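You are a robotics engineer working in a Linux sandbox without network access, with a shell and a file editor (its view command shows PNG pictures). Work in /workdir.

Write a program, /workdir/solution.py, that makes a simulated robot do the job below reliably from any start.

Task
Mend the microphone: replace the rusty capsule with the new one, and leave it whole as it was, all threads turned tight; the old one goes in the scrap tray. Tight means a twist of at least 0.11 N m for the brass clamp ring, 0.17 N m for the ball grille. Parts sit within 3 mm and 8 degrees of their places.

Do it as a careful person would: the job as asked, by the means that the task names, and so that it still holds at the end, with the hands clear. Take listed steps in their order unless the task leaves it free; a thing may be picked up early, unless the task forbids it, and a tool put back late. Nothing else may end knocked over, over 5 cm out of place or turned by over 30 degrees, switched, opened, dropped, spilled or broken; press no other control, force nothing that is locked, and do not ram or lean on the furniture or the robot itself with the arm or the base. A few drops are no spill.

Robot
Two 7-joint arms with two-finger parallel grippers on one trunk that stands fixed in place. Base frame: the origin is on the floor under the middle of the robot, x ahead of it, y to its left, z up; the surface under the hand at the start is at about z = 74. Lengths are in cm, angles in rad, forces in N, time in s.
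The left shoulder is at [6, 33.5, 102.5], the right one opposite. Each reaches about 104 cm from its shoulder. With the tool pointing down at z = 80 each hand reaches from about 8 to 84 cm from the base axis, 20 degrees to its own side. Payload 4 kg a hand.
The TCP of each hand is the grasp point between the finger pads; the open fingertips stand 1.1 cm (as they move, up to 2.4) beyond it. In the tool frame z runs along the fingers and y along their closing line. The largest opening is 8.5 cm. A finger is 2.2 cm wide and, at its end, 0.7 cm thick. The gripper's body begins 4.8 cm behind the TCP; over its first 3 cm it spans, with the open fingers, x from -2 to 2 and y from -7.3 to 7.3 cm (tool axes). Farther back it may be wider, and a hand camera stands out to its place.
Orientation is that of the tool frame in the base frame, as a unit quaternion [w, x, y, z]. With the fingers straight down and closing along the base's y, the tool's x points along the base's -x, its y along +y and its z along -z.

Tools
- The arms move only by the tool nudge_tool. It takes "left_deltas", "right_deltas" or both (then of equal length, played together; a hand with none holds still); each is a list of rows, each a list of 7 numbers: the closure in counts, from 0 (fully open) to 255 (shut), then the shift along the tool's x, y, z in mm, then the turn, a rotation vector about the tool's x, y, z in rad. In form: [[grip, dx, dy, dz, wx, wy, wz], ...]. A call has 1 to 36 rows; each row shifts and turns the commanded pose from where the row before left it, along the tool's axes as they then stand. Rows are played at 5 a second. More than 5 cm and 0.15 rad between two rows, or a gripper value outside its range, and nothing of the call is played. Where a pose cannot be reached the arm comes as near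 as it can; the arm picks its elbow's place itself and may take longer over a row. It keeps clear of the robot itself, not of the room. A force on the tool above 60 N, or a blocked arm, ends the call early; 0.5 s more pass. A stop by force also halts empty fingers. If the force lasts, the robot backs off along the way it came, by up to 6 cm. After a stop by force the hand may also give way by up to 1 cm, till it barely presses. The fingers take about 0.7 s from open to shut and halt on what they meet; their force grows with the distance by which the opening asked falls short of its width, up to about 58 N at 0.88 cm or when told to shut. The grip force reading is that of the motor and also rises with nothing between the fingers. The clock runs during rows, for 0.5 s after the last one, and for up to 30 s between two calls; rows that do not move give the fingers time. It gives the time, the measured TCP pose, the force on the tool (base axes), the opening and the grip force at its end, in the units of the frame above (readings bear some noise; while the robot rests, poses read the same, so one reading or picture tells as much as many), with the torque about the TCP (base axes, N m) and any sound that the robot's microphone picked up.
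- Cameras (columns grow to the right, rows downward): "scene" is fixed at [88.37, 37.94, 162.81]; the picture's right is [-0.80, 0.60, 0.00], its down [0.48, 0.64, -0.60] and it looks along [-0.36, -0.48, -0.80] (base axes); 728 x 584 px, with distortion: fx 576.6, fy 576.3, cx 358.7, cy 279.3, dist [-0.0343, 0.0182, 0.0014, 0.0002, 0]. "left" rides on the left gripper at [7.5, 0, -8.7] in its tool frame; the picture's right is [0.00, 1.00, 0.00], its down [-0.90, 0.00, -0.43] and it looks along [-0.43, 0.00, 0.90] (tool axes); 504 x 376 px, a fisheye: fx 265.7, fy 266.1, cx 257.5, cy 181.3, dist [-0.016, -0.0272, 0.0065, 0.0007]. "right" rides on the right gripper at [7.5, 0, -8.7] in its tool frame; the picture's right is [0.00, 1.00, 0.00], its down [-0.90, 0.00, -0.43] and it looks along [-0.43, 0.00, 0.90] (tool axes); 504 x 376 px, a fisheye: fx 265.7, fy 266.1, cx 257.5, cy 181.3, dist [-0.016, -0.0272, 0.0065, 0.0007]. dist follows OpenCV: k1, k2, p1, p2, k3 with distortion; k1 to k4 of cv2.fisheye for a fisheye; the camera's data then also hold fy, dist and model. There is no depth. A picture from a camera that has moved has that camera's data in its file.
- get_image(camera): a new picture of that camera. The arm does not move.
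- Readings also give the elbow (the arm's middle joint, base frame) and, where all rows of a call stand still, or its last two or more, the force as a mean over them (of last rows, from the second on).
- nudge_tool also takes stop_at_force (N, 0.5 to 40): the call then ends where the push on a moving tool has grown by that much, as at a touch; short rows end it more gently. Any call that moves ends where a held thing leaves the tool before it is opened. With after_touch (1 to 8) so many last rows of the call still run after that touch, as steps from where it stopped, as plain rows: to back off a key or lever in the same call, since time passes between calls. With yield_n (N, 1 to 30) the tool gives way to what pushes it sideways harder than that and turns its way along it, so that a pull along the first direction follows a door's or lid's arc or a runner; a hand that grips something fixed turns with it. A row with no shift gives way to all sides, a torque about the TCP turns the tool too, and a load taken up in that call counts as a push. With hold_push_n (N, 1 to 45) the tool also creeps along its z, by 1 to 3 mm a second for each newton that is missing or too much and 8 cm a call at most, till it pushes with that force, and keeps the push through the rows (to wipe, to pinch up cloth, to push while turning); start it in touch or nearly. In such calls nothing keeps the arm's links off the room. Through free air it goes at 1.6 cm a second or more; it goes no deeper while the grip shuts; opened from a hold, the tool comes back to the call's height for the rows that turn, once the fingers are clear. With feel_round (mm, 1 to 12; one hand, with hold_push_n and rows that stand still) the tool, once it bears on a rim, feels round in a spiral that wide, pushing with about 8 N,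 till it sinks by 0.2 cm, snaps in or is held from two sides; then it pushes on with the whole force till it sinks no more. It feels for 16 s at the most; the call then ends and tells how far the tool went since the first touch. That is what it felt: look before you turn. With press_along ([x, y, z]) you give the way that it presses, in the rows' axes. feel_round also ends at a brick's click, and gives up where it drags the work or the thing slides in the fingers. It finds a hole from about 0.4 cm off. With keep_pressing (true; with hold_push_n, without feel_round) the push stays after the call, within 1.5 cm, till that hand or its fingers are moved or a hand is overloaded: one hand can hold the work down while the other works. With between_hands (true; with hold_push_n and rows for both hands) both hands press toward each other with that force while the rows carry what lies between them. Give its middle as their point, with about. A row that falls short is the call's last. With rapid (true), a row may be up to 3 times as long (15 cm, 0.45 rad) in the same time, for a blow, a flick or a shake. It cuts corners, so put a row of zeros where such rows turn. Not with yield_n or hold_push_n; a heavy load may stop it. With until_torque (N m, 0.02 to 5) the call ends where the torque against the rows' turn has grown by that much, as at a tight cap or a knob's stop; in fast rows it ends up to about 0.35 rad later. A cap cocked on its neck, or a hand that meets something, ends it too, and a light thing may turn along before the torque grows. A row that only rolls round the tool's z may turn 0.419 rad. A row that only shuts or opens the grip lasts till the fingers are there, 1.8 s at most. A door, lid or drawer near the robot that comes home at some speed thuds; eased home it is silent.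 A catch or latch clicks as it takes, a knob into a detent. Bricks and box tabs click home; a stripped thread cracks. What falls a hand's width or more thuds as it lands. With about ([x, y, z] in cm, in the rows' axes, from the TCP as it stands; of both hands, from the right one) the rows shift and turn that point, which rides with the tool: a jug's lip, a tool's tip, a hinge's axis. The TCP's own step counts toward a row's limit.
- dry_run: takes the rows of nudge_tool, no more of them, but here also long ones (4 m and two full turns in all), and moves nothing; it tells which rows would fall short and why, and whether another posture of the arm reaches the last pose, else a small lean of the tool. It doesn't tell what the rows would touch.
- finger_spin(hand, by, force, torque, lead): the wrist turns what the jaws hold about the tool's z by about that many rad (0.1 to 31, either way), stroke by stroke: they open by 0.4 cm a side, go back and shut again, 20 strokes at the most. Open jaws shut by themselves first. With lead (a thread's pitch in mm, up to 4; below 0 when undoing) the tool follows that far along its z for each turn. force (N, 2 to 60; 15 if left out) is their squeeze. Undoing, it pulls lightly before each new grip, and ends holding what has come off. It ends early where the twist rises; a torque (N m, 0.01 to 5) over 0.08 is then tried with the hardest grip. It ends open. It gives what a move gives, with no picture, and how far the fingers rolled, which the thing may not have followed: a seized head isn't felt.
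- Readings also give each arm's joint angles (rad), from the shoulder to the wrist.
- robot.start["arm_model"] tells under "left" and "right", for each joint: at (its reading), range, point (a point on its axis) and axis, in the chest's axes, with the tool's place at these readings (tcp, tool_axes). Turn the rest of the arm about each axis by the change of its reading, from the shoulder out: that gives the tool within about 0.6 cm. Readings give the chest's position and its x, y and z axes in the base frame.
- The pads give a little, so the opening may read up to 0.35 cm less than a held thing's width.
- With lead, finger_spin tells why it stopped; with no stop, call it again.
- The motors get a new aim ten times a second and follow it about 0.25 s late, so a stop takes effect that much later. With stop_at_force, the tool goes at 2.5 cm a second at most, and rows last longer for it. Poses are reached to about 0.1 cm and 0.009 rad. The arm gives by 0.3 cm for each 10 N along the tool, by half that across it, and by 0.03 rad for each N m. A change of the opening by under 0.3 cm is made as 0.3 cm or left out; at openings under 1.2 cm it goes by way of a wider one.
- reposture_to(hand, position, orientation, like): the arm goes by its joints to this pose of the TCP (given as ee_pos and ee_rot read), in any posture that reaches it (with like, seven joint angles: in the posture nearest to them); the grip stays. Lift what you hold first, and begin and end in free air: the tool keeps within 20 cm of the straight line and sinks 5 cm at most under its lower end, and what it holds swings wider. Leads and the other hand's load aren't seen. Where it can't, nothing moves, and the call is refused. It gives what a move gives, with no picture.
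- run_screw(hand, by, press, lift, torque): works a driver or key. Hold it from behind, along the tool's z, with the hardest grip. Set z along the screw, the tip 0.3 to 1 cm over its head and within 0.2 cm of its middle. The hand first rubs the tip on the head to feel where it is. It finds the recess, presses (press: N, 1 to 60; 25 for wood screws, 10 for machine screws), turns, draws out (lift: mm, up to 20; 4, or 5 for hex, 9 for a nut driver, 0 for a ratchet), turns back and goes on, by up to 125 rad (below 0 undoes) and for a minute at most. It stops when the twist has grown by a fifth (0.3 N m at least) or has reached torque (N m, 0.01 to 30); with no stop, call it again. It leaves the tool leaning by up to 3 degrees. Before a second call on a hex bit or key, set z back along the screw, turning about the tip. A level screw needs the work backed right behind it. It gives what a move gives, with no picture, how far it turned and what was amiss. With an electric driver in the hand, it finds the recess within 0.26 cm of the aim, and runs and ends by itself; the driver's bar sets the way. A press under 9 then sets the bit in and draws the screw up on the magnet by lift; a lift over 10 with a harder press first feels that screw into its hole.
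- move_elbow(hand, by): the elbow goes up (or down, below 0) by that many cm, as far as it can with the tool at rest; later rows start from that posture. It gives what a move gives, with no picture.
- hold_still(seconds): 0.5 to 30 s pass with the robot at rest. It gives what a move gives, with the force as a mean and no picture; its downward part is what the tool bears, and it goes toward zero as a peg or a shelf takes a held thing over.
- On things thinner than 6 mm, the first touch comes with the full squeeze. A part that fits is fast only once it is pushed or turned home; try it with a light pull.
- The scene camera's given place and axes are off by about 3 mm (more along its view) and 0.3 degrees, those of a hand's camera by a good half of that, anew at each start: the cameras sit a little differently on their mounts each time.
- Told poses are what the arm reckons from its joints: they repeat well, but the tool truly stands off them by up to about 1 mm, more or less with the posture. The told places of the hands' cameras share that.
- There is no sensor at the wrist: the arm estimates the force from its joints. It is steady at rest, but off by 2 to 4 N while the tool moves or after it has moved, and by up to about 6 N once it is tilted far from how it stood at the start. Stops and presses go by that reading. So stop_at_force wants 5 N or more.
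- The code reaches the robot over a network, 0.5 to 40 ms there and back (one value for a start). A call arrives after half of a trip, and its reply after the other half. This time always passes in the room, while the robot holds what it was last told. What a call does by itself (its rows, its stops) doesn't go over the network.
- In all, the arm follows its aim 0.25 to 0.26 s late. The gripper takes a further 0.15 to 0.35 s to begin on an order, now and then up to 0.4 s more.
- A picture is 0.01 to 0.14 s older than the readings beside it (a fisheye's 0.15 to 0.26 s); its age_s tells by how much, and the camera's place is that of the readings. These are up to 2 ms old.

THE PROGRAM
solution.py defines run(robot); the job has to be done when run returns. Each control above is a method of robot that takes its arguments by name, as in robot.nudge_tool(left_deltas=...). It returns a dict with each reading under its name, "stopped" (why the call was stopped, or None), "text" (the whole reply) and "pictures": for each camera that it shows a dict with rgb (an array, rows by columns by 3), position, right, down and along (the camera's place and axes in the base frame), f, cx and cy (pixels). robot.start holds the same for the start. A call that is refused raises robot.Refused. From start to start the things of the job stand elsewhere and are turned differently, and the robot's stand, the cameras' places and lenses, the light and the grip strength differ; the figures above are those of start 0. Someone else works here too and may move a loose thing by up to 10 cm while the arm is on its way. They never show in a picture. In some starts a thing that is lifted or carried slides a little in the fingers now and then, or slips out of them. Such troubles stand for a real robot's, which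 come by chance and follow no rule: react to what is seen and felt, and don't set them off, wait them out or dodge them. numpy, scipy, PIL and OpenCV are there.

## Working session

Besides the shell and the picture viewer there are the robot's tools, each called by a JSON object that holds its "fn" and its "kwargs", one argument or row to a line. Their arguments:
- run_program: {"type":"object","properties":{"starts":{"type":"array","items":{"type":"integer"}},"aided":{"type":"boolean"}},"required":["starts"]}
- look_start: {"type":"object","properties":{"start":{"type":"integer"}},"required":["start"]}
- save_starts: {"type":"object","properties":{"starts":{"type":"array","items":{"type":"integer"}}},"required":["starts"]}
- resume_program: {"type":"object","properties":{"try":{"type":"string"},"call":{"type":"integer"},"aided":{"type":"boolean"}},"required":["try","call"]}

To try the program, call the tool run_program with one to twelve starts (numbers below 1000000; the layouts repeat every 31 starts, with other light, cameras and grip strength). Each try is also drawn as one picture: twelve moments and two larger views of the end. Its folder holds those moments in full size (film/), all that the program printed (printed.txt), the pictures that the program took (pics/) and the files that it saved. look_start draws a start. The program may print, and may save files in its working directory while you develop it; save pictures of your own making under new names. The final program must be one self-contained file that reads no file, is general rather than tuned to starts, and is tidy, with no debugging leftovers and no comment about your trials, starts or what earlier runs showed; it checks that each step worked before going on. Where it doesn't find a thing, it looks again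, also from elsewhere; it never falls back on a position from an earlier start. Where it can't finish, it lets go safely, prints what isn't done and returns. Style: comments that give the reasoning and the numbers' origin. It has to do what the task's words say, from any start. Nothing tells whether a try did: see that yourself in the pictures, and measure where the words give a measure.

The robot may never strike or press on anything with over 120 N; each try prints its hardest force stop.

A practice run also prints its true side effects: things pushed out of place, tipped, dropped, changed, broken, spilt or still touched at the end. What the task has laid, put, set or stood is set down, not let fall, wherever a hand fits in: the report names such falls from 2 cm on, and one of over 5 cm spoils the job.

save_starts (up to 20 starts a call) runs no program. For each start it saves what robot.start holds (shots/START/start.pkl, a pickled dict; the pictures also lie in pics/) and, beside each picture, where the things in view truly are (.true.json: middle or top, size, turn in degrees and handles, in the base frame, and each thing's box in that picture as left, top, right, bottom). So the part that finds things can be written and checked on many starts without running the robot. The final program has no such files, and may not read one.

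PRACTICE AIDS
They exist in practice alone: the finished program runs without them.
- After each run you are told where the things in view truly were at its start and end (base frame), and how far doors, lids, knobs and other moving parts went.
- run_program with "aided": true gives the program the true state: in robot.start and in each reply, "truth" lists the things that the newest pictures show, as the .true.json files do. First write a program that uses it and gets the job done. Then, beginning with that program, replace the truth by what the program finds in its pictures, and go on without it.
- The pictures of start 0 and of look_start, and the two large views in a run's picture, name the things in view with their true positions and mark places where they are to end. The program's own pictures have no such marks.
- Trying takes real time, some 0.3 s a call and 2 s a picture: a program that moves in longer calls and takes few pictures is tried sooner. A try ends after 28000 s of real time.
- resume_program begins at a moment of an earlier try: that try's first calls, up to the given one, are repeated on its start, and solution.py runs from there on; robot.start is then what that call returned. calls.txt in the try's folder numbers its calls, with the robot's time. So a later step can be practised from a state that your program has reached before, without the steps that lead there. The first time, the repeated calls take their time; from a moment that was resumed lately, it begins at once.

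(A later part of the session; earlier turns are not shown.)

```bash
cd /workdir; cat dev/fake.py; cat dev/lg.sh; cat dev/turns.py; cat dev/ins.py; cat dev/ev.py; ls tries 2>/dev/null | tail -30
```

```text
# kinematic stand-in: checks row limits and code paths only
import sys,pickle,glob,numpy as np
exec(''.join(open(f).read() for f in sorted(glob.glob('src/[a-z]_*.py'))))
time.sleep=lambda s:0
S=int(sys.argv[1]) if len(sys.argv)>1 else 0
def ctx():
    f,names,part=sys._getframe(1),[],None
    while f:
        names.append(f.f_code.co_name); part=part or f.f_locals.get('part') if isinstance(f.f_locals.get('part'),Thing) or part else None; f=f.f_back
    return names,part
class Fake:
    class Refused(Exception): pass
    def __init__(s):
        s.start=pickle.load(open(f'shots/{S}/start.pkl','rb')); s.now=dict(s.start); s.t=0; s.n=0; s.pics=0
        s.p={k:np.array(s.start[k+'_ee_pos']) for k in('left','right')}; s.R={k:DOWN.copy() for k in s.p}; s.j7=s.start['right_joint angles'][6]; s.turned=0; s.jaws={k:8.5 for k in s.p}
    def get_image(s,camera): s.pics+=1; s.t+=.4; return {'pictures':s.start['pictures']}
    def reposture_to(s,hand,position,orientation,like):
        s.p[hand]=np.array(position,float); s.R[hand]=Rotation.from_quat(np.roll(orientation,-1)).as_matrix()
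        if hand=='right': s.j7=like[6]
        s.now.update({hand+'_ee_pos':list(position),hand+'_ee_rot':list(orientation),'right_joint angles':[0]*6+[s.j7]}); return dict(s.now)
    def hold_still(s,seconds): return s.now
    def nudge_tool(s,**a):
        names,part=ctx(); stopped=None; s.n+=1; s.t+=.6; text=''; tz=0
        if 'scrap' in names: part=OLD
        if 'plug_in' in names: part=NEW
        for k in s.p:
            rows=a.get(k+'_deltas')
            if rows is None: continue
            assert 1<=len(rows)<=36
            for r in rows:
                d,w=np.array(r[1:4])/10,np.array(r[4:])
                assert 0<=r[0]<=255 and length(d)<=5 and (length(w)<=.15 or (length(d)<=.1 and length(w[:2])<.02 and length(w)<.419)),(names,r)
                s.p[k]=s.p[k]+s.R[k]@d; s.R[k]=s.R[k]@rot(w); s.t+=.2
                j=8.5*(1-r[0]/255)
                if abs(j-s.jaws[k])>.01 and length(d)+length(w)<1e-5: s.t+=.6
                s.jaws[k]=j
                if k=='right':
                    s.j7-=w[2]; assert abs(s.j7)<3.06,(names,s.j7)
                    if 'stop_at_force' in a and ('set_down' in names or 'lower_on' in names):
                        floor=(part.seat+.1 if 'lower_on' in names else TRAY_FLOOR if 'scrap' in names else TABLE)+part.hold
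                        if s.p[k][2]<floor: stopped='force'; break
                    if 'until_torque' in a:
                        s.turned+=w[2]
                        if s.turned>THREAD[part]+.5: stopped='torque'; s.turned=0; break
            W=HANDLE_WIDTH if k=='left' else part.width if part else 0
            if k=='right' and 'screw_on' in names and s.turned==0 and s.jaws[k]<W: tz=.4
            s.now.update({k+'_ee_pos':list(s.p[k]),k+'_ee_rot':list(np.roll(Rotation.from_matrix(s.R[k]).as_quat(),1)),k+'_opening':max(W,s.jaws[k]),k+'_finger_force':50*(s.jaws[k]<W),k+'_torque':[0,0,2*tz]})
        if len(a)>=2 and 'unplug' in names: text='heard: pop'
        if 'push_home' in names: text='heard: snap'
        s.now.update({'right_joint angles':[0]*6+[s.j7],'stopped':stopped,'text':text}); return dict(s.now)
_init=View.__init__; _cache={}
def init(self,pic,eye=None):
    if id(pic) not in _cache: _init(self,pic); _cache[id(pic)]=dict(self.__dict__)
    self.__dict__.update(_cache[id(pic)]); self.eye=self.eye.copy()
View.__init__=init
_fit=View.fit
def fit(self,shape,place,turn=np.eye(3),*a,**k):
    return _fit(self,shape,place,turn,*a,**k) if sys._getframe(1).f_code.co_name=='find' else Fit(np.array(place,float),turn,.9)
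View.fit=fit
_find=View.find; _fc={}
def find(self,t):
    if t in (STAND,BLOCK,TRAY):
        k=(id(self.picture),t)
        if k not in _fc: _fc[k]=_find(self,t)
        return _fc[k] or Fit(at(job.places.get(t,(60,0)),74),np.eye(3),.9)
    return Fit(at(job.places[t],74),np.eye(3),.9)
View.find=find; Job.in_tray=lambda *a: True; _cov=View.covers; _col=View.coloured; View.coloured=lambda s,*a: 1. if sys._getframe(1).f_code.co_name!='find' else _col(s,*a)
r=Fake(); job=Job(r); job.run(); print('ok',r.n,'calls',r.pics,'pictures',round(r.t),'s')
#!/bin/bash
# lg.sh run from to : compact log
awk -v a=$2 -v b=$3 '/^#/{n=substr($1,2)+0} n>=a&&n<=b' runs/$1/log.txt | sed -E 's/ Ltz=[-0-9.]+//; s/stopped in row/row/; s/: the force on the tool changed.*//; s/ \(right hand\)//' | cut -c1-${4:-210}
"""per stroke: turned, twist (from readings), handle yaw"""
import re,glob,sys
for d in sorted(sum((glob.glob('runs/'+p) for p in sys.argv[1:]),[])):
    try: L=open(d+'/log.txt').read().split('\n')
    except: continue
    H=90; out=[]; prev=None; j0=None; tot=0; last=''; ff=0
    for l in L:
        m=re.search(r' H\[.*?\]y(-?\d+)',l)
        if m: H=int(m[1])
        m=re.search(r'steady L .* ff=(\S+)',l)
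        if m: ff=max(ff,float(m[1]))
        if ' R p=' not in l: continue
        w=l.split()[3]; top=w.split('/')[0]
        if top!=last and top in('remove:filter','scrap','mount:ring','mount:grille'): out.append(f'H{H}')
        if top!=last: tot=0
        last=top
        if 'screw_on' not in w or 'Ltz' not in l: continue
        j,tz,wd,lt=[float(re.search(p,l)[1]) for p in(r'j7=(\S+)',r' tz=(\S+)',r' w=(\S+)',r'Ltz=(\S+)')]
        held=float(re.search(r'ff=(\S+)',l)[1])>5
        if '/grip' in w: j0=j; stop=''
        elif held and j0 is not None and 'lower_on' not in w: prev=(j,tz-lt); stop+='S'*('STOP' in l)
        elif prev and not held:
            tot+=j0-prev[0]; out.append(f'{tot:.1f}{stop}:{(prev[1]-tz+lt)/2:.2f}'+f'({H})'*(abs(H-90)>2)); prev=j0=None
    print(d[5:].replace('start',''),f'{ff:.0f}N',' '.join(out).replace(' 0.',' .').replace(':0.',':.'),f'H{H}')
import re,glob,sys
part=sys.argv[1]; key={'filter':'F','ring':'R','grille':'G','capsule':'N'}[part]
for d in sorted(sum((glob.glob('runs/'+p) for p in sys.argv[2:]),[])):
    try: L=open(d+'/log.txt').read().split('\n')
    except: continue
    T={}; out=[]
    for l in L:
        for k,c,t in re.findall(r'\b([A-Z])\[(.*?)\]y-?\d+t(\d+)',l): T[k]=([float(x) for x in c.split(',')],int(t))
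        if 'fit lower_on' in l and out and out[-1]=='P':
            a,b=[[float(x) for x in s.split()] for s in re.findall(r'\[(.*?)\]',l)]
            out[-1]=f"| fit({b[0]-a[0]:+.2f},{b[1]-a[1]:+.2f}) {l.split()[-1]}"
        if f'lower_on:{part}' in l and 'PIC right' in l: out.append('P')
        elif f'lower_on:{part}' in l and ' R p' in l and 'travel' not in l:
            m=re.search(r' R p=\[(.*?)\] j7=\S+ f=\[(.*?)\] tz=\S+ w=(\S+) ff=(\S+)',l); p=[float(x) for x in m[1].split(',')]
            N=T.get('N' if key!='N' else 'H',([0,0,0],0))[0]; F,t=T[key]
            if out[-1].startswith('|'): out.append(f"part-tcp({F[0]-p[0]:+.1f},{F[1]-p[1]:+.1f},{F[2]-p[2]:+.1f})t{t} tcp-mic({p[0]-N[0]:+.1f},{p[1]-N[1]:+.1f}) w{m[3]}")
            else: out.append(f"{'FEEL' if 'feel' in l else ''}z{p[2]:.2f}/w{m[3]}"+('LEFT' if 'left the tool' in l else ''))
    if out: print(d[5:].replace('start',''),' '.join(out))
"""scores of true and false candidates over all logged pictures"""
import sys,pickle,glob,numpy as np,os
os.environ['OMP_NUM_THREADS']='1'
exec(''.join(open(f).read() for f in sorted(glob.glob('src/[ab]_*.py'))))
cv2.setNumThreads(1)
NAMES={GRILLE:'ball grille',FILTER:'black pop filter',RING:'brass clamp ring',OLD:'rusty capsule',NEW:'new capsule',BLOCK:'capsule block',STAND:'service stand',TRAY:'scrap tray'}
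def load(f):
    d=pickle.load(open(f,'rb')); n=d['now']
    R=Rotation.from_quat(np.roll(n['right_ee_rot'],-1)).as_matrix()
    d['tcp'],d['R']=np.array(n['right_ee_pos']),R
    d['hand']=d['pic']['model']=='fisheye' and np.linalg.norm(np.array(d['pic']['position'])-d['tcp']-R@d['camera'])<1
    d['view']=View(d['pic'],d['tcp']+R@d['camera'] if d['hand'] else None)
    d['T']={t['name']:t for t in d['truth'] or [] if 'centre' in t}
    return d
def files(*pats):
    return sorted(sum((glob.glob(f'runs/{p}/p[0-9]*.pkl') for p in pats),[]))
def pmap(fn,xs):
    import multiprocessing as mp
    with mp.Pool(os.cpu_count()) as p: return p.map(fn,xs,chunksize=8)
```

```bash
cd /workdir; python3 dev/turns.py '031*'; echo; python3 dev/ins.py filter '031*'; echo; python3 dev/ins.py grille '031*'; echo;  python3 dev/ins.py ring '031*'; echo; python3 dev/ins.py capsule '031*'; for d in runs/031*; do echo $d; cat $d/printed.txt | head -12; done
```

```text
031_207 51N H90 H92 H92 .5S:.04 5.1:-0.00 10.4:.01 11.5:.05 11.8:.08 12.2:.21 12.5S:.28 H91 5.0:.01 10.3:.01 14.4:.02 14.7:.07 15.1:.38 H91
031_209 55N H90 H90 H89 4.8:-0.00 5.3:.00 9.9:.08 10.4:.00 10.8:.01 11.1:.14 11.4:.11 11.6S:.53(84) H84 4.8:.12(82) 5.2:.03(82) 9.8:-0.01(82) 10.3:.01(82) 13.5:.05(82) 13.8:.10(82) 14.1:.45(82) H82
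031_212 53N H90 H90 H90 4.7:-0.04 5.1:-0.01 9.8:.01 10.2:.04 10.9:.06 11.2:.15 11.6S:.40 H90 4.6:.01 9.3:.15 9.8:.03 13.6:-0.10 13.9:.13 14.2:.30 H90
031_213 48N H90 H91 H90 4.5:.05 5.1:-0.04 9.5:.03 10.0:-0.01 10.6:.01 10.9:.12 11.3S:.55 H89 4.5:-0.02 5.1:.01 9.5:.17 10.1:.02 13.3:-0.07 13.6:.08 13.9:.31 H89
031_214 37N H90 H90 H90 H90 H90 4.8:-0.01 5.2:.00 6.2S:.00 10.1:-0.01 11.0:-0.02 11.3:.11 11.6:.10 11.8S:.54(85) H85 4.9:.05(84) 9.8:.00(84) 13.9:.04(84) 14.2:.13(84) 14.5:.38(84) H84
031_215 46N H90 H90 H91 4.7S:.01 5.2:.03 10.1:.00 11.0:.00 11.4:.10 11.7:.14 12.0S:.30 H89 H89 4.8:.08 5.2:-0.01 10.1:-0.04 13.8:-0.07 14.1:.10 14.4:.29 H89
031_216 47N H90 H90 H90 4.6:.01 5.1:.04 9.6:.04 10.1:.04 10.6:.09 10.9:.23 H90 4.6:-0.03 5.2:.03 9.6:-0.00 10.1:.02 13.2:-0.01 13.6:.08 13.9:.35 H90
031_217 51N H90 H90 H90 4.6:.06 5.1:.01 9.7:.03 10.1:-0.14 10.7:-0.01 11.0:.16 11.4S:.37 H89 H89 4.6:.03 5.1:-0.04 9.6:-0.05 10.1:.00 13.4:-0.02 13.7:.10 14.0:.29 H89
031_218 41N H90 H92 H92 5.0:.05 10.0:.01 11.3:.04 11.6:.10 11.9:.25 H92 4.8:.00 9.8:.03 14.0:-0.06 14.3:.12 14.6:.33 H92
031_219 54N H90 H90 H90 5.0:.08 10.0:-0.04 11.3:-0.03 11.6:.11 12.0:.13 12.3:.34 H90 4.8:.10 9.8:.09 14.0:-0.08 14.3:.15 14.6:.35 H90
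031_220 30N H90 H90 H90 .8S:.02 4.7:.00 5.2:.00 9.6:-0.02 10.1:.00 10.6:.01 10.9:.01 11.2:.22 H90 H90 2.3S:.00 5.0:.01 9.5:.01 10.0:.03 13.3:-0.03 13.6:.13 13.9:.31 H90
031_221 41N H90 H90 H90 4.6:-0.08 5.1:.04 9.7:-0.01 10.2:.02 10.7:.01 11.0:.10 11.4S:.44(82) H81 4.6:.01(81) 5.1:.01(81) 9.6:.02(81) 10.1:.02(81) 13.4:.02(81) 13.7:.08(81) 14.0:.31(81) H81

031_207 | fit(-0.28,-0.01) q=0.35 part-tcp(+0.0,+0.1,-1.8)t2 tcp-mic(+0.1,-0.1) w2.75 z93.81/w3.07 z91.78/w3.17
031_209 | fit(+0.23,+0.03) q=0.35 part-tcp(+0.0,+0.0,-1.8)t0 tcp-mic(-0.0,-0.2) w2.72 z93.77/w3.16 z92.94/w3.2 FEELz91.85/w3.2
031_212 | fit(+0.18,-0.10) q=0.30 part-tcp(-0.0,+0.1,-1.7)t0 tcp-mic(+0.0,+0.0) w2.77 z91.87/w3.16
031_213 | fit(-0.34,+0.08) q=0.28 part-tcp(-0.0,+0.1,-1.7)t0 tcp-mic(+0.0,+0.0) w2.6 z93.88/w3.08 z91.84/w3.16
031_214 | fit(-0.26,+0.03) q=0.35 part-tcp(+0.1,+0.0,-1.8)t0 tcp-mic(-0.1,-0.1) w2.73 z93.95/w3.12 z92.08/w3.15
031_215 | fit(+0.21,-0.02) q=0.37 part-tcp(-0.1,+0.0,-1.7)t0 tcp-mic(+0.2,-0.2) w2.75 z93.77/w3.12 z93.82/w3.15 FEELz91.92/w3.15 | fit(+0.20,+0.06) q=0.34 part-tcp(-0.1,+0.1,-1.7)t0 tcp-mic(-0.0,-0.1) w2.75 z93.78/w3.12 z91.79/w3.15
031_216 | fit(+0.17,+0.18) q=0.44 part-tcp(+0.0,-0.1,-1.7)t0 tcp-mic(-0.0,+0.1) w2.79 z93.91/w3.15 z91.96/w3.19
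031_217 | fit(+0.06,+0.31) q=0.29 part-tcp(-0.0,-0.0,-1.8)t0 tcp-mic(+0.0,-0.1) w2.64 z93.94/w3.07 z91.90/w3.17
031_218 | fit(+0.28,+0.10) q=0.36 part-tcp(-0.0,+0.1,-1.7)t0 tcp-mic(+0.2,+0.0) w2.72 z93.78/w3.11 z92.05/w3.17
031_219 | fit(+0.28,+0.10) q=0.27 part-tcp(-0.1,+0.1,-1.8)t0 tcp-mic(-0.0,-0.1) w2.65 z94.14/w2.6 z93.77/w3.08 FEELz91.59/w3.16
031_220 | fit(+0.06,+0.13) q=0.24 part-tcp(-0.0,-0.0,-1.8)t0 tcp-mic(+0.0,+0.0) w2.65 z94.04/w3.13 z92.09/w3.16
031_221 | fit(-0.05,+0.15) q=0.17 part-tcp(+0.0,+0.1,-1.8)t0 tcp-mic(+0.0,-0.2) w2.58 z94.04/w2.55 z92.60/w2.58LEFT | fit(-0.17,+0.14) q=0.31 part-tcp(+0.1,+0.1,-1.6)t0 tcp-mic(-0.0,-0.2) w2.72 z91.90/w3.16

031_207 | fit(+0.30,-0.17) q=0.38 part-tcp(-0.0,+0.1,-0.4)t3 tcp-mic(+0.0,-0.1) w5.12 z90.29/w5.12
031_209 | fit(+0.04,+0.01) q=0.49 part-tcp(+0.0,-0.0,-0.4)t0 tcp-mic(+0.0,-0.2) w5.2 z90.41/w5.13
031_212 | fit(+0.04,+0.05) q=0.50 part-tcp(+0.0,-0.0,-0.4)t0 tcp-mic(-0.0,-0.1) w5.07 z90.37/w5.07
031_213 | fit(+0.08,+0.07) q=0.48 part-tcp(+0.0,-0.0,-0.4)t0 tcp-mic(+0.0,+0.0) w5.29 z90.30/w5.24
031_214 | fit(+0.01,+0.05) q=0.53 part-tcp(+0.0,-0.0,-0.5)t0 tcp-mic(-0.1,-0.1) w5.25 z90.44/w5.25
031_215 | fit(-0.04,+0.06) q=0.46 part-tcp(-0.1,+0.1,-0.4)t1 tcp-mic(-0.0,-0.1) w5.11 z90.40/w5.11
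031_216 | fit(+0.06,+0.00) q=0.44 part-tcp(-0.1,-0.1,-0.4)t0 tcp-mic(+0.1,+0.1) w5.21 z90.36/w5.21
031_217 | fit(-0.34,+0.10) q=0.45 part-tcp(-0.0,+0.0,-0.8)t2 tcp-mic(+0.0,-0.1) w5.11 z90.80/w5.11 FEELz90.74/w5.11 | fit(-0.02,+0.11) q=0.46 part-tcp(+0.0,+0.0,-0.4)t0 tcp-mic(-0.1,+0.1) w5.09 z90.35/w5.09
031_218 | fit(+0.02,+0.06) q=0.61 part-tcp(+0.1,+0.0,-0.5)t0 tcp-mic(+0.1,-0.1) w5.27 z90.50/w5.24
031_219 | fit(+0.11,-0.01) q=0.39 part-tcp(+0.0,+0.1,-0.3)t0 tcp-mic(-0.0,-0.1) w5.19 z90.23/w5.24
031_220 | fit(-0.02,-0.02) q=0.48 part-tcp(+0.0,+0.0,-0.4)t0 tcp-mic(-0.1,-0.0) w5.2 z90.39/w5.17
031_221 | fit(+0.04,+0.01) q=0.49 part-tcp(-0.0,+0.0,-0.3)t0 tcp-mic(+0.0,-0.2) w5.27 z90.37/w5.24

031_207 | fit(+0.01,-0.05) q=0.70 part-tcp(+0.1,+0.1,-2.0)t2 tcp-mic(+0.0,-0.0) w3.04 z90.49/w3.04
031_209 | fit(+0.06,-0.02) q=0.75 part-tcp(-0.0,-0.0,-2.0)t0 tcp-mic(-0.2,+0.0) w3.03 z90.49/w3.03
031_212 | fit(+0.17,-0.01) q=0.75 part-tcp(-0.0,-0.0,-1.9)t0 tcp-mic(-0.1,+0.0) w3.04 z90.35/w3.04
031_213 | fit(+0.06,+0.06) q=0.74 part-tcp(+0.0,+0.1,-2.0)t0 tcp-mic(+0.0,-0.1) w3.11 z90.45/w3.11
031_214 | fit(+0.13,+0.02) q=0.74 part-tcp(+0.0,-0.1,-1.9)t0 tcp-mic(-0.1,+0.1) w3.03 z90.40/w3.03
031_215 | fit(+0.02,+0.02) q=0.72 part-tcp(-0.1,+0.1,-1.9)t0 tcp-mic(-0.1,-0.1) w3.04 z90.44/w3.04
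031_216 | fit(+0.21,-0.02) q=0.75 part-tcp(+0.1,-0.1,-1.9)t0 tcp-mic(+0.0,-0.0) w3.08 z92.40/w3.08 FEELz90.25/w3.04
031_217 | fit(+0.09,+0.10) q=0.75 part-tcp(-0.0,+0.0,-1.9)t0 tcp-mic(+0.1,-0.1) w3.12 z90.38/w3.12
031_218 | fit(+0.41,+0.00) q=0.54 part-tcp(-0.0,+0.0,-1.6)t0 tcp-mic(+0.1,-0.1) w3.04 z90.05/w3.04
031_219 | fit(+0.17,-0.01) q=0.76 part-tcp(+0.1,+0.0,-1.9)t0 tcp-mic(-0.1,-0.0) w3.04 z90.39/w3.04
031_220 | fit(-0.01,-0.01) q=0.76 part-tcp(-0.0,-0.0,-2.0)t0 tcp-mic(+0.0,+0.0) w3.13 z90.47/w3.13
031_221 | fit(+0.10,+0.03) q=0.74 part-tcp(-0.0,+0.0,-1.8)t0 tcp-mic(-0.1,-0.1) w3.13 z90.37/w3.13

031_207 | fit(-0.20,-0.18) q=0.55 part-tcp(+0.0,+0.1,-2.1)t1 tcp-mic(+0.1,-0.1) w1.92 z91.52/w1.92
031_209 | fit(-0.05,-0.09) q=0.52 part-tcp(+0.0,-0.0,-1.9)t1 tcp-mic(-0.1,+0.0) w1.9 z91.41/w1.9
031_212 | fit(-0.03,+0.04) q=0.52 part-tcp(+0.1,+0.0,-2.0)t0 tcp-mic(-0.1,+0.0) w1.91 z91.46/w1.91
031_213 | fit(-0.03,+0.07) q=0.59 part-tcp(-0.0,+0.0,-2.1)t0 tcp-mic(-0.1,-0.0) w1.93 z91.51/w1.93
031_214 | fit(-0.02,-0.17) q=0.59 part-tcp(+0.1,-0.1,-2.0)t0 tcp-mic(-0.1,+0.1) w1.92 z91.44/w1.92
031_215 | fit(+0.00,-0.09) q=0.53 part-tcp(-0.0,+0.1,-2.0)t0 tcp-mic(+0.0,-0.1) w1.96 z91.47/w1.96
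031_216 | fit(+0.00,-0.05) q=0.58 part-tcp(+0.0,-0.0,-2.0)t0 tcp-mic(-0.0,+0.0) w1.92 z91.43/w1.92
031_217 | fit(+0.08,+0.05) q=0.61 part-tcp(-0.0,-0.1,-2.1)t0 tcp-mic(+0.0,-0.0) w1.92 z91.53/w1.92
031_218 | fit(+0.03,-0.08) q=0.63 part-tcp(-0.1,-0.0,-1.9)t0 tcp-mic(+0.1,-0.1) w1.87 z91.43/w1.87
031_219 | fit(+0.02,+0.04) q=0.53 part-tcp(-0.0,-0.0,-2.1)t0 tcp-mic(+0.0,-0.1) w1.96 z91.55/w1.96
031_220 | fit(-0.04,+0.00) q=0.53 part-tcp(-0.0,+0.0,-2.0)t0 tcp-mic(-0.1,-0.1) w1.9 z91.46/w1.9
031_221 | fit(-0.02,+0.02) q=0.65 part-tcp(-0.0,+0.1,-2.1)t0 tcp-mic(-0.1,-0.1) w1.97 z91.45/w1.97
runs/031_start207
The clamp ring is tight: 0.28 N m after 13.1 rad.
The ball grille is tight: 0.38 N m after 15.7 rad.
The microphone is mended.
real 2550 s, cpu 7 s
runs/031_start209
The clamp ring is tight: 0.53 N m after 13.0 rad.
The ball grille is tight: 0.45 N m after 15.7 rad.
The microphone is mended.
real 2617 s, cpu 6 s
runs/031_start212
The clamp ring is tight: 0.40 N m after 12.7 rad.
The ball grille is tight: 0.30 N m after 15.7 rad.
The microphone is mended.
real 2437 s, cpu 6 s
runs/031_start213
The clamp ring is tight: 0.55 N m after 12.8 rad.
The ball grille is tight: 0.31 N m after 15.7 rad.
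The microphone is mended.
real 2375 s, cpu 6 s
runs/031_start214
Trouble: the rusty capsule doesn't come out.
Trouble: the rusty capsule doesn't come out.
The clamp ring is tight: 0.54 N m after 12.9 rad.
The ball grille is tight: 0.38 N m after 15.7 rad.
The microphone is mended.
real 2735 s, cpu 7 s
runs/031_start215
The clamp ring is tight: 0.30 N m after 13.1 rad.
Trouble: the right arm fell short.
Trouble: the pop filter is still fast.
Trouble: the ball grille isn't where it was.
The ball grille is tight: 0.29 N m after 15.7 rad.
The microphone is mended.
real 2905 s, cpu 7 s
runs/031_start216
The clamp ring is tight: 0.23 N m after 12.3 rad.
The ball grille is tight: 0.35 N m after 15.7 rad.
The microphone is mended.
real 2595 s, cpu 7 s
runs/031_start217
The clamp ring is tight: 0.37 N m after 12.8 rad.
Trouble: the pop filter isn't where it was.
Trouble: the ball grille doesn't go down.
The ball grille is tight: 0.29 N m after 15.7 rad.
The microphone is mended.
real 2881 s, cpu 8 s
runs/031_start218
The clamp ring is tight: 0.25 N m after 12.7 rad.
The ball grille is tight: 0.33 N m after 15.7 rad.
The microphone is mended.
real 2421 s, cpu 7 s
runs/031_start219
Trouble: the clamp ring has left the fingers.
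The clamp ring is tight: 0.34 N m after 13.0 rad.
The ball grille is tight: 0.35 N m after 15.7 rad.
The microphone is mended.
real 2711 s, cpu 7 s
runs/031_start220
The clamp ring is tight: 0.22 N m after 12.7 rad.
Trouble: the ball grille isn't where it was.
The ball grille is tight: 0.31 N m after 15.7 rad.
The microphone is mended.
real 2496 s, cpu 7 s
runs/031_start221
The clamp ring is tight: 0.44 N m after 12.8 rad.
Trouble: the pop filter isn't where it was.
Trouble: the pop filter hasn't stayed on.
The ball grille is tight: 0.31 N m after 15.7 rad.
The microphone is mended.
real 2662 s, cpu 7 s
```

```bash
cd /workdir; grep -n "feel_round" runs/031_start215/log.txt | cut -c1-80; n=$(grep "feel_round" runs/031_start215/log.txt | head -1 | cut -d' ' -f1 | tr -d '#'); dev/lg.sh 031_start215 $((n-4)) $((n+6)) 420; echo; n=$(grep "feel_round" runs/031_start216/log.txt | head -1 | cut -d' ' -f1 | tr -d '#'); dev/lg.sh 031_start216 $((n-3)) $((n+5)) 420; echo; n=$(grep "feel_round" runs/031_start217/log.txt | head -1 | cut -d' ' -f1 | tr -d '#'); dev/lg.sh 031_start217 $((n-3)) $((n+9)) 420
```

```text
224:#173 t=360.5 (168) mount:filter/lower_on:filter/feel_round R p=[63.86,-3.97,
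#169 PIC right mount:filter/lower_on:filter F[64.0,-4.0,94.4]y89t0
     fit lower_on [64.06 -3.98 92.98] -> [64.27 -4.   92.98] q=0.37
#170 t=339.4 (5) mount:filter/lower_on:filter R p=[64.17,-4.13,94.82] j7=1.02 f=[-2.7,1.3,1.0] tz=-0.02 w=2.75 ff=2.0 Lz=83.4 Lfz=-3.0 TRUTH F[64.1,-4.1,93.1]y89t0
#171 t=341.2 (9) mount:filter/lower_on:filter R p=[64.08,-4.08,93.77] j7=1.01 f=[-1.8,0.1,-0.9] tz=-0.04 w=3.12 ff=16.3 Lz=83.4 Lfz=-3.0 STOP row 6
#172 t=342.4 (6) mount:filter/lower_on:filter R p=[64.15,-4.0,93.82] j7=1.01 f=[-2.1,-0.5,-1.0] tz=-0.03 w=3.15 ff=24.2 Lz=83.39 Lfz=-3.0 STOP row 3
#173 t=360.5 (168) mount:filter/lower_on:filter/feel_round R p=[63.86,-3.97,91.92] j7=0.99 f=[4.0,-0.3,9.0] tz=0.02 w=3.15 ff=23.7 Lz=83.41 Lfz=-4.7 {the right tool went since the first touch: [-0.26, 0.05, -0.08]} TRUTH F[63.8,-3.9,90.4]y89t1 N[63.9,-3.9,89.3]y61t1 R[63.9,-3.9,88.3]y-151t1 H[64.0,-3.9,82.0]y90t1
#174 t=362.6 (16) mount:filter R p=[63.96,-4.02,91.89] j7=0.99 f=[-2.7,2.1,0.3] tz=-0.06 w=5.11 ff=0.0 Lz=83.4 Lfz=-4.5 TRUTH F[64.0,-3.9,90.4]y90t0 N[64.0,-3.9,89.3]y61t0 R[64.0,-3.9,88.3]y-150t0 H[64.0,-3.9,82.0]y90t0
#175 t=363.7 (6) mount:filter/travel R p=[63.65,-3.76,94.8] j7=1.02 f=[-3.6,0.8,-0.9] tz=-0.01 w=5.11 ff=0.1 Lz=83.4 Lfz=-3.1
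PRINT Trouble: the right arm fell short.
#176 PIC scene  
#177 PIC right  
#178 PIC left  
#179 t=365.8 (6) recover R p=[63.66,-3.76,94.77] j7=1.02 f=[-3.8,0.9,-1.2] tz=-0.03 w=7.12 ff=0.0 Lz=83.4 Lfz=-3.2

#127 PIC right mount:ring/screw_on:ring/lower_on:ring R[59.1,-9.1,93.8]y-179t0
     fit lower_on [59.08 -9.01 92.98] -> [59.29 -9.03 92.98] q=0.75
#128 t=272.6 (4) mount:ring/screw_on:ring/lower_on:ring R p=[59.13,-9.03,94.29] j7=2.38 f=[-0.7,1.3,0.8] tz=0.15 w=3.08 ff=27.1 Lz=83.31 Lfz=3.8 TRUTH R[59.2,-9.1,92.4]y-179t0
#129 t=275.0 (15) mount:ring/screw_on:ring/lower_on:ring R p=[59.14,-8.96,92.4] j7=2.36 f=[-1.2,2.1,3.1] tz=-0.05 w=3.08 ff=27.2 Lz=83.31 Lfz=4.4 STOP row 9
#130 t=293.5 (135) mount:ring/screw_on:ring/lower_on:ring/feel_round R p=[58.99,-9.18,90.25] j7=2.34 f=[-0.3,3.9,9.4] tz=0.21 w=3.04 ff=27.6 Lz=83.3 Lfz=3.0 {the right tool went since the first touch: [-0.08, -0.2, -0.13]} TRUTH N[59.0,-9.2,89.3]y127t1 R[59.0,-9.2,88.5]y-180t1 H[59.0,-9.1,82.0]y90t1 S[59.0,-9.1,76.8]y91t0
#131 t=295.0 (8) mount:ring/screw_on:ring R p=[58.99,-9.17,90.24] j7=2.34 f=[-0.1,2.4,0.9] tz=0.19 w=4.41 ff=0.1 Lz=83.29 Lfz=2.8 TRUTH N[59.1,-9.1,89.3]y127t0 R[59.1,-9.1,88.5]y-180t0 H[59.0,-9.1,82.0]y90t0
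#132 t=296.9 (11) mount:ring/screw_on:ring/grip:ring R p=[59.01,-9.11,90.26] j7=2.35 f=[0.4,4.6,2.0] tz=0.15 w=3.04 ff=27.2 Lz=83.29 Lfz=3.0 TRUTH N[59.1,-9.1,89.3]y127t1 R[59.1,-9.1,88.5]y-180t1 H[59.0,-9.1,82.0]y90t1
#133 t=302.8 (52) mount:ring/screw_on:ring R p=[59.12,-9.13,90.15] j7=-2.22 f=[-4.5,2.3,10.2] tz=0.21 w=3.04 ff=28.0 Lz=83.31 Lfz=2.3 TRUTH N[59.2,-9.1,89.3]y127t1 R[59.1,-9.1,88.4]y-117t1 H[59.1,-9.1,82.0]y90t1
#134 t=304.4 (9) mount:ring/screw_on:ring R p=[59.1,-9.13,90.15] j7=-2.22 f=[-2.9,1.1,2.1] tz=0.18 w=4.41 ff=0.0 Lz=83.31 Lfz=2.6 TRUTH N[59.1,-9.0,89.3]y127t1 R[59.1,-9.0,88.4]y-117t1 H[59.1,-9.0,82.0]y90t1
#135 t=306.2 (9) mount:ring/screw_on:ring/grip:ring R p=[59.08,-9.12,90.16] j7=-2.22 f=[-2.3,1.8,2.6] tz=0.16 w=3.04 ff=28.0 Lz=83.31 Lfz=2.7

#196 PIC right mount:grille/screw_on:grille/lower_on:grille N[59.0,-4.0,89.3]y48t0
     fit lower_on [59.04 -4.04 93.08] -> [58.7  -3.94 93.08] q=0.45
#197 t=386.5 (5) mount:grille/screw_on:grille/lower_on:grille R p=[59.01,-4.1,95.6] j7=2.32 f=[0.6,0.6,-0.1] tz=0.01 w=5.11 ff=29.9 Lz=83.34 Lfz=-0.5 TRUTH G[59.0,-4.1,94.8]y119t2
#198 t=391.0 (32) mount:grille/screw_on:grille/lower_on:grille R p=[59.01,-4.05,90.8] j7=2.28 f=[-0.2,1.0,-0.4] tz=0.03 w=5.11 ff=30.0 Lz=83.34 Lfz=0.5 STOP row 20
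#199 t=408.1 (130) mount:grille/screw_on:grille/lower_on:grille/feel_round R p=[59.06,-4.25,90.74] j7=2.26 f=[-2.3,10.0,6.2] tz=-0.1 w=5.11 ff=30.3 Lz=83.38 Lfz=-0.4 {the right tool went since the first touch: [0.01, -0.22, -0.05]} TRUTH F[59.2,-4.3,90.4]y93t1 N[59.1,-4.2,89.3]y48t1 R[59.1,-4.2,88.3]y-159t1 G[59.1,-4.2,90.0]y118t1 H[59.1,-4.1,82.0]y89t1 S[59.1,-4.0,76.8]y90t0
PRINT Trouble: the ball grille doesn't go down.
#200 PIC scene  
#201 PIC right  F[59.1,-4.3,90.4]y93t1
#202 PIC left  
#203 t=414.9 (49) recover:grille/park/travel R p=[56.1,-22.77,96.12] j7=-0.26 f=[-0.2,0.0,0.5] tz=0.04 w=5.09 ff=27.7 Lz=83.33 Lfz=-1.7 TRUTH G[56.2,-22.8,95.1]y-67t31 H[59.0,-4.0,82.0]y89t1 S[59.0,-4.1,76.8]y90t0
#204 PIC right recover:grille/park F[59.1,-3.9,90.4]y87t1 R[59.1,-4.0,88.3]y-158t1
#205 t=416.6 (11) recover:grille/park R p=[66.55,-17.84,95.92] j7=-0.28 f=[-0.7,1.5,-0.8] tz=0.04 w=5.09 ff=28.2 Lz=83.33 Lfz=-2.3 TRUTH G[66.7,-17.9,94.9]y-67t31
#206 t=418.1 (12) recover:grille/park/set_down:grille R p=[66.56,-17.81,79.96] j7=-0.31 f=[0.4,0.8,0.6] tz=-0.04 w=5.09 ff=28.3 Lz=83.33 Lfz=-1.8 TRUTH G[66.7,-17.9,78.9]y-67t31
#207 t=420.0 (14) recover:grille/park/set_down:grille R p=[66.55,-17.83,78.52] j7=-0.31 f=[-0.1,-0.6,-0.4] tz=0.03 w=5.09 ff=28.1 Lz=83.33 Lfz=-1.3 STOP row 7
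#208 t=421.1 (8) recover:grille/park/set_down:grille R p=[66.54,-17.83,78.52] j7=-0.31 f=[0.0,-0.6,-0.5] tz=0.02 w=6.77 ff=0.0 Lz=83.33 Lfz=-0.9 TRUTH G[68.1,-18.6,76.9]y-90t0
```

```bash
cd /workdir; n=$(grep "feel_round" runs/031_start209/log.txt | head -1 | cut -d' ' -f1 | tr -d '#'); dev/lg.sh 031_start209 $((n-4)) $((n+4)) 380; echo; n=$(grep "feel_round" runs/031_start219/log.txt | head -1 | cut -d' ' -f1 | tr -d '#'); dev/lg.sh 031_start219 $((n-3)) $((n+4)) 380; echo; grep "lower_on:filter" runs/031_start221/log.txt | head -3 | cut -c1-60; grep -n "grip:filter" runs/031_start21[2-5]/log.txt | sed -E 's/.*(start[0-9]+).*(remove|mount).* (w=[0-9.]+ ff=[0-9.]+).*/\1 \2 \3/'
```

```text
#173 PIC right mount:filter/lower_on:filter F[63.9,-14.1,94.2]y-165t0
     fit lower_on [ 63.96 -14.08  92.9 ] -> [ 64.19 -14.05  92.9 ] q=0.35
#174 t=357.7 (4) mount:filter/lower_on:filter R p=[63.98,-14.12,94.72] j7=1.08 f=[-0.5,-0.4,1.1] tz=0.12 w=2.72 ff=3.1 Lz=83.26 Lfz=-1.7 TRUTH F[64.0,-14.1,92.9]y-165t0
#175 t=359.4 (10) mount:filter/lower_on:filter R p=[63.99,-14.07,93.77] j7=1.08 f=[-0.7,0.1,0.6] tz=0.29 w=3.16 ff=23.3 Lz=83.26 Lfz=-1.8 STOP row 6
#176 t=361.2 (11) mount:filter/lower_on:filter R p=[63.97,-14.0,92.94] j7=1.08 f=[0.3,0.9,0.6] tz=0.18 w=3.2 ff=33.2 Lz=83.25 Lfz=-1.9 STOP row 6
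#177 t=371.1 (65) mount:filter/lower_on:filter/feel_round R p=[64.02,-13.67,91.85] j7=1.05 f=[-0.6,-0.6,-0.2] tz=0.13 w=3.2 ff=33.5 Lz=83.26 Lfz=-1.9 STOP row 2: it sank and bears again, or is held from two sides; the commanded pose is now the measured one {the right tool went since the first touch: [0.01, 0.32, -1.06]} TRUTH F[64.1,-13.8,90.4]y-164t1 N[64.0,-13.9,89.3]y101t1 R
#178 t=372.2 (8) mount:filter R p=[64.02,-13.67,91.85] j7=1.05 f=[-0.1,-0.2,-0.6] tz=0.14 w=5.2 ff=0.0 Lz=83.26 Lfz=-1.9 TRUTH F[64.0,-13.8,90.4]y-164t1
#179 t=373.3 (7) mount:filter/travel R p=[64.04,-14.12,95.53] j7=1.08 f=[-1.1,-0.1,0.3] tz=0.12 w=5.17 ff=0.1 Lz=83.26 Lfz=-2.2 TRUTH F[64.1,-13.8,90.4]y-164t1
#180 PIC right mount:filter 
#181 t=376.6 (19) mount:grille/fetch:grille/search/travel R p=[57.76,-27.86,95.53] j7=-0.13 f=[-0.6,-0.4,-0.1] tz=0.24 w=8.53 ff=0.0 Lz=83.26 Lfz=-2.0

#180 t=372.8 (9) mount:filter/lower_on:filter R p=[63.99,0.91,94.73] j7=0.94 f=[1.8,0.3,0.6] tz=0.04 w=2.65 ff=3.1 Lz=83.24 Lfz=-0.6 TRUTH F[63.9,1.0,92.9]y90t0
#181 t=374.4 (11) mount:filter/lower_on:filter R p=[63.91,0.98,94.14] j7=0.93 f=[1.4,0.6,0.1] tz=-0.06 w=2.6 ff=2.7 Lz=83.24 Lfz=-0.6 STOP row 5
#182 t=375.9 (8) mount:filter/lower_on:filter R p=[64.04,1.01,93.77] j7=0.93 f=[0.0,0.0,0.3] tz=-0.05 w=3.08 ff=23.2 Lz=83.24 Lfz=-0.7 STOP row 5
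#183 t=394.2 (176) mount:filter/lower_on:filter/feel_round R p=[64.06,0.86,91.59] j7=0.90 f=[0.0,4.4,8.1] tz=0.0 w=3.16 ff=15.9 Lz=83.22 Lfz=-0.7 {the right tool went since the first touch: [0.01, -0.14, -0.11]} TRUTH F[64.0,0.9,90.4]y89t0 N[64.0,0.9,89.3]y63t0 R[64.0,0.9,88.3]y-61t0 H[64.0,0.9,82.0]y90t0 S[64.0,0.9,76.8]y90t0
#184 t=396.0 (12) mount:filter R p=[64.05,0.88,91.58] j7=0.90 f=[1.4,0.4,0.6] tz=0.11 w=5.17 ff=0.0 Lz=83.21 Lfz=-0.5 TRUTH F[64.1,1.0,90.4]y89t0 N[64.0,1.0,89.3]y63t0 R[64.0,1.0,88.3]y-61t0 H[64.0,1.0,82.0]y90t0
#185 t=397.1 (6) mount:filter/travel R p=[64.07,0.67,95.0] j7=0.93 f=[1.0,0.0,-0.3] tz=0.06 w=5.17 ff=0.0 Lz=83.21 Lfz=-0.4 TRUTH F[64.0,1.0,90.4]y89t0
#186 PIC right mount:filter 
#187 t=400.5 (19) mount:grille/fetch:grille/search/travel R p=[66.71,-21.39,95.28] j7=-0.23 f=[0.9,0.8,0.9] tz=-0.17 w=8.53 ff=0.0 Lz=83.21 Lfz=-0.4

#178 t=350.5 (19) mount:filter/lower_on:filter/travel R p=[5
#179 PIC right mount:filter/lower_on:filter F[59.1,-4.0,94.3
#180 t=351.6 (4) mount:filter/lower_on:filter R p=[59.0,-4.1
start212 remove w=3.16 ff=25.6
start212 mount w=2.77 ff=2.5
start213 remove w=3.16 ff=26.9
start213 mount w=2.6 ff=3.1
start214 remove w=3.15 ff=21.7
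start214 mount w=2.73 ff=3.0
start215 remove w=3.15 ff=22.2
start215 mount w=2.75 ff=2.3
start215 remove w=3.15 ff=23.8
start215 remove w=3.15 ff=22.3
start215 mount w=2.75 ff=1.9
```

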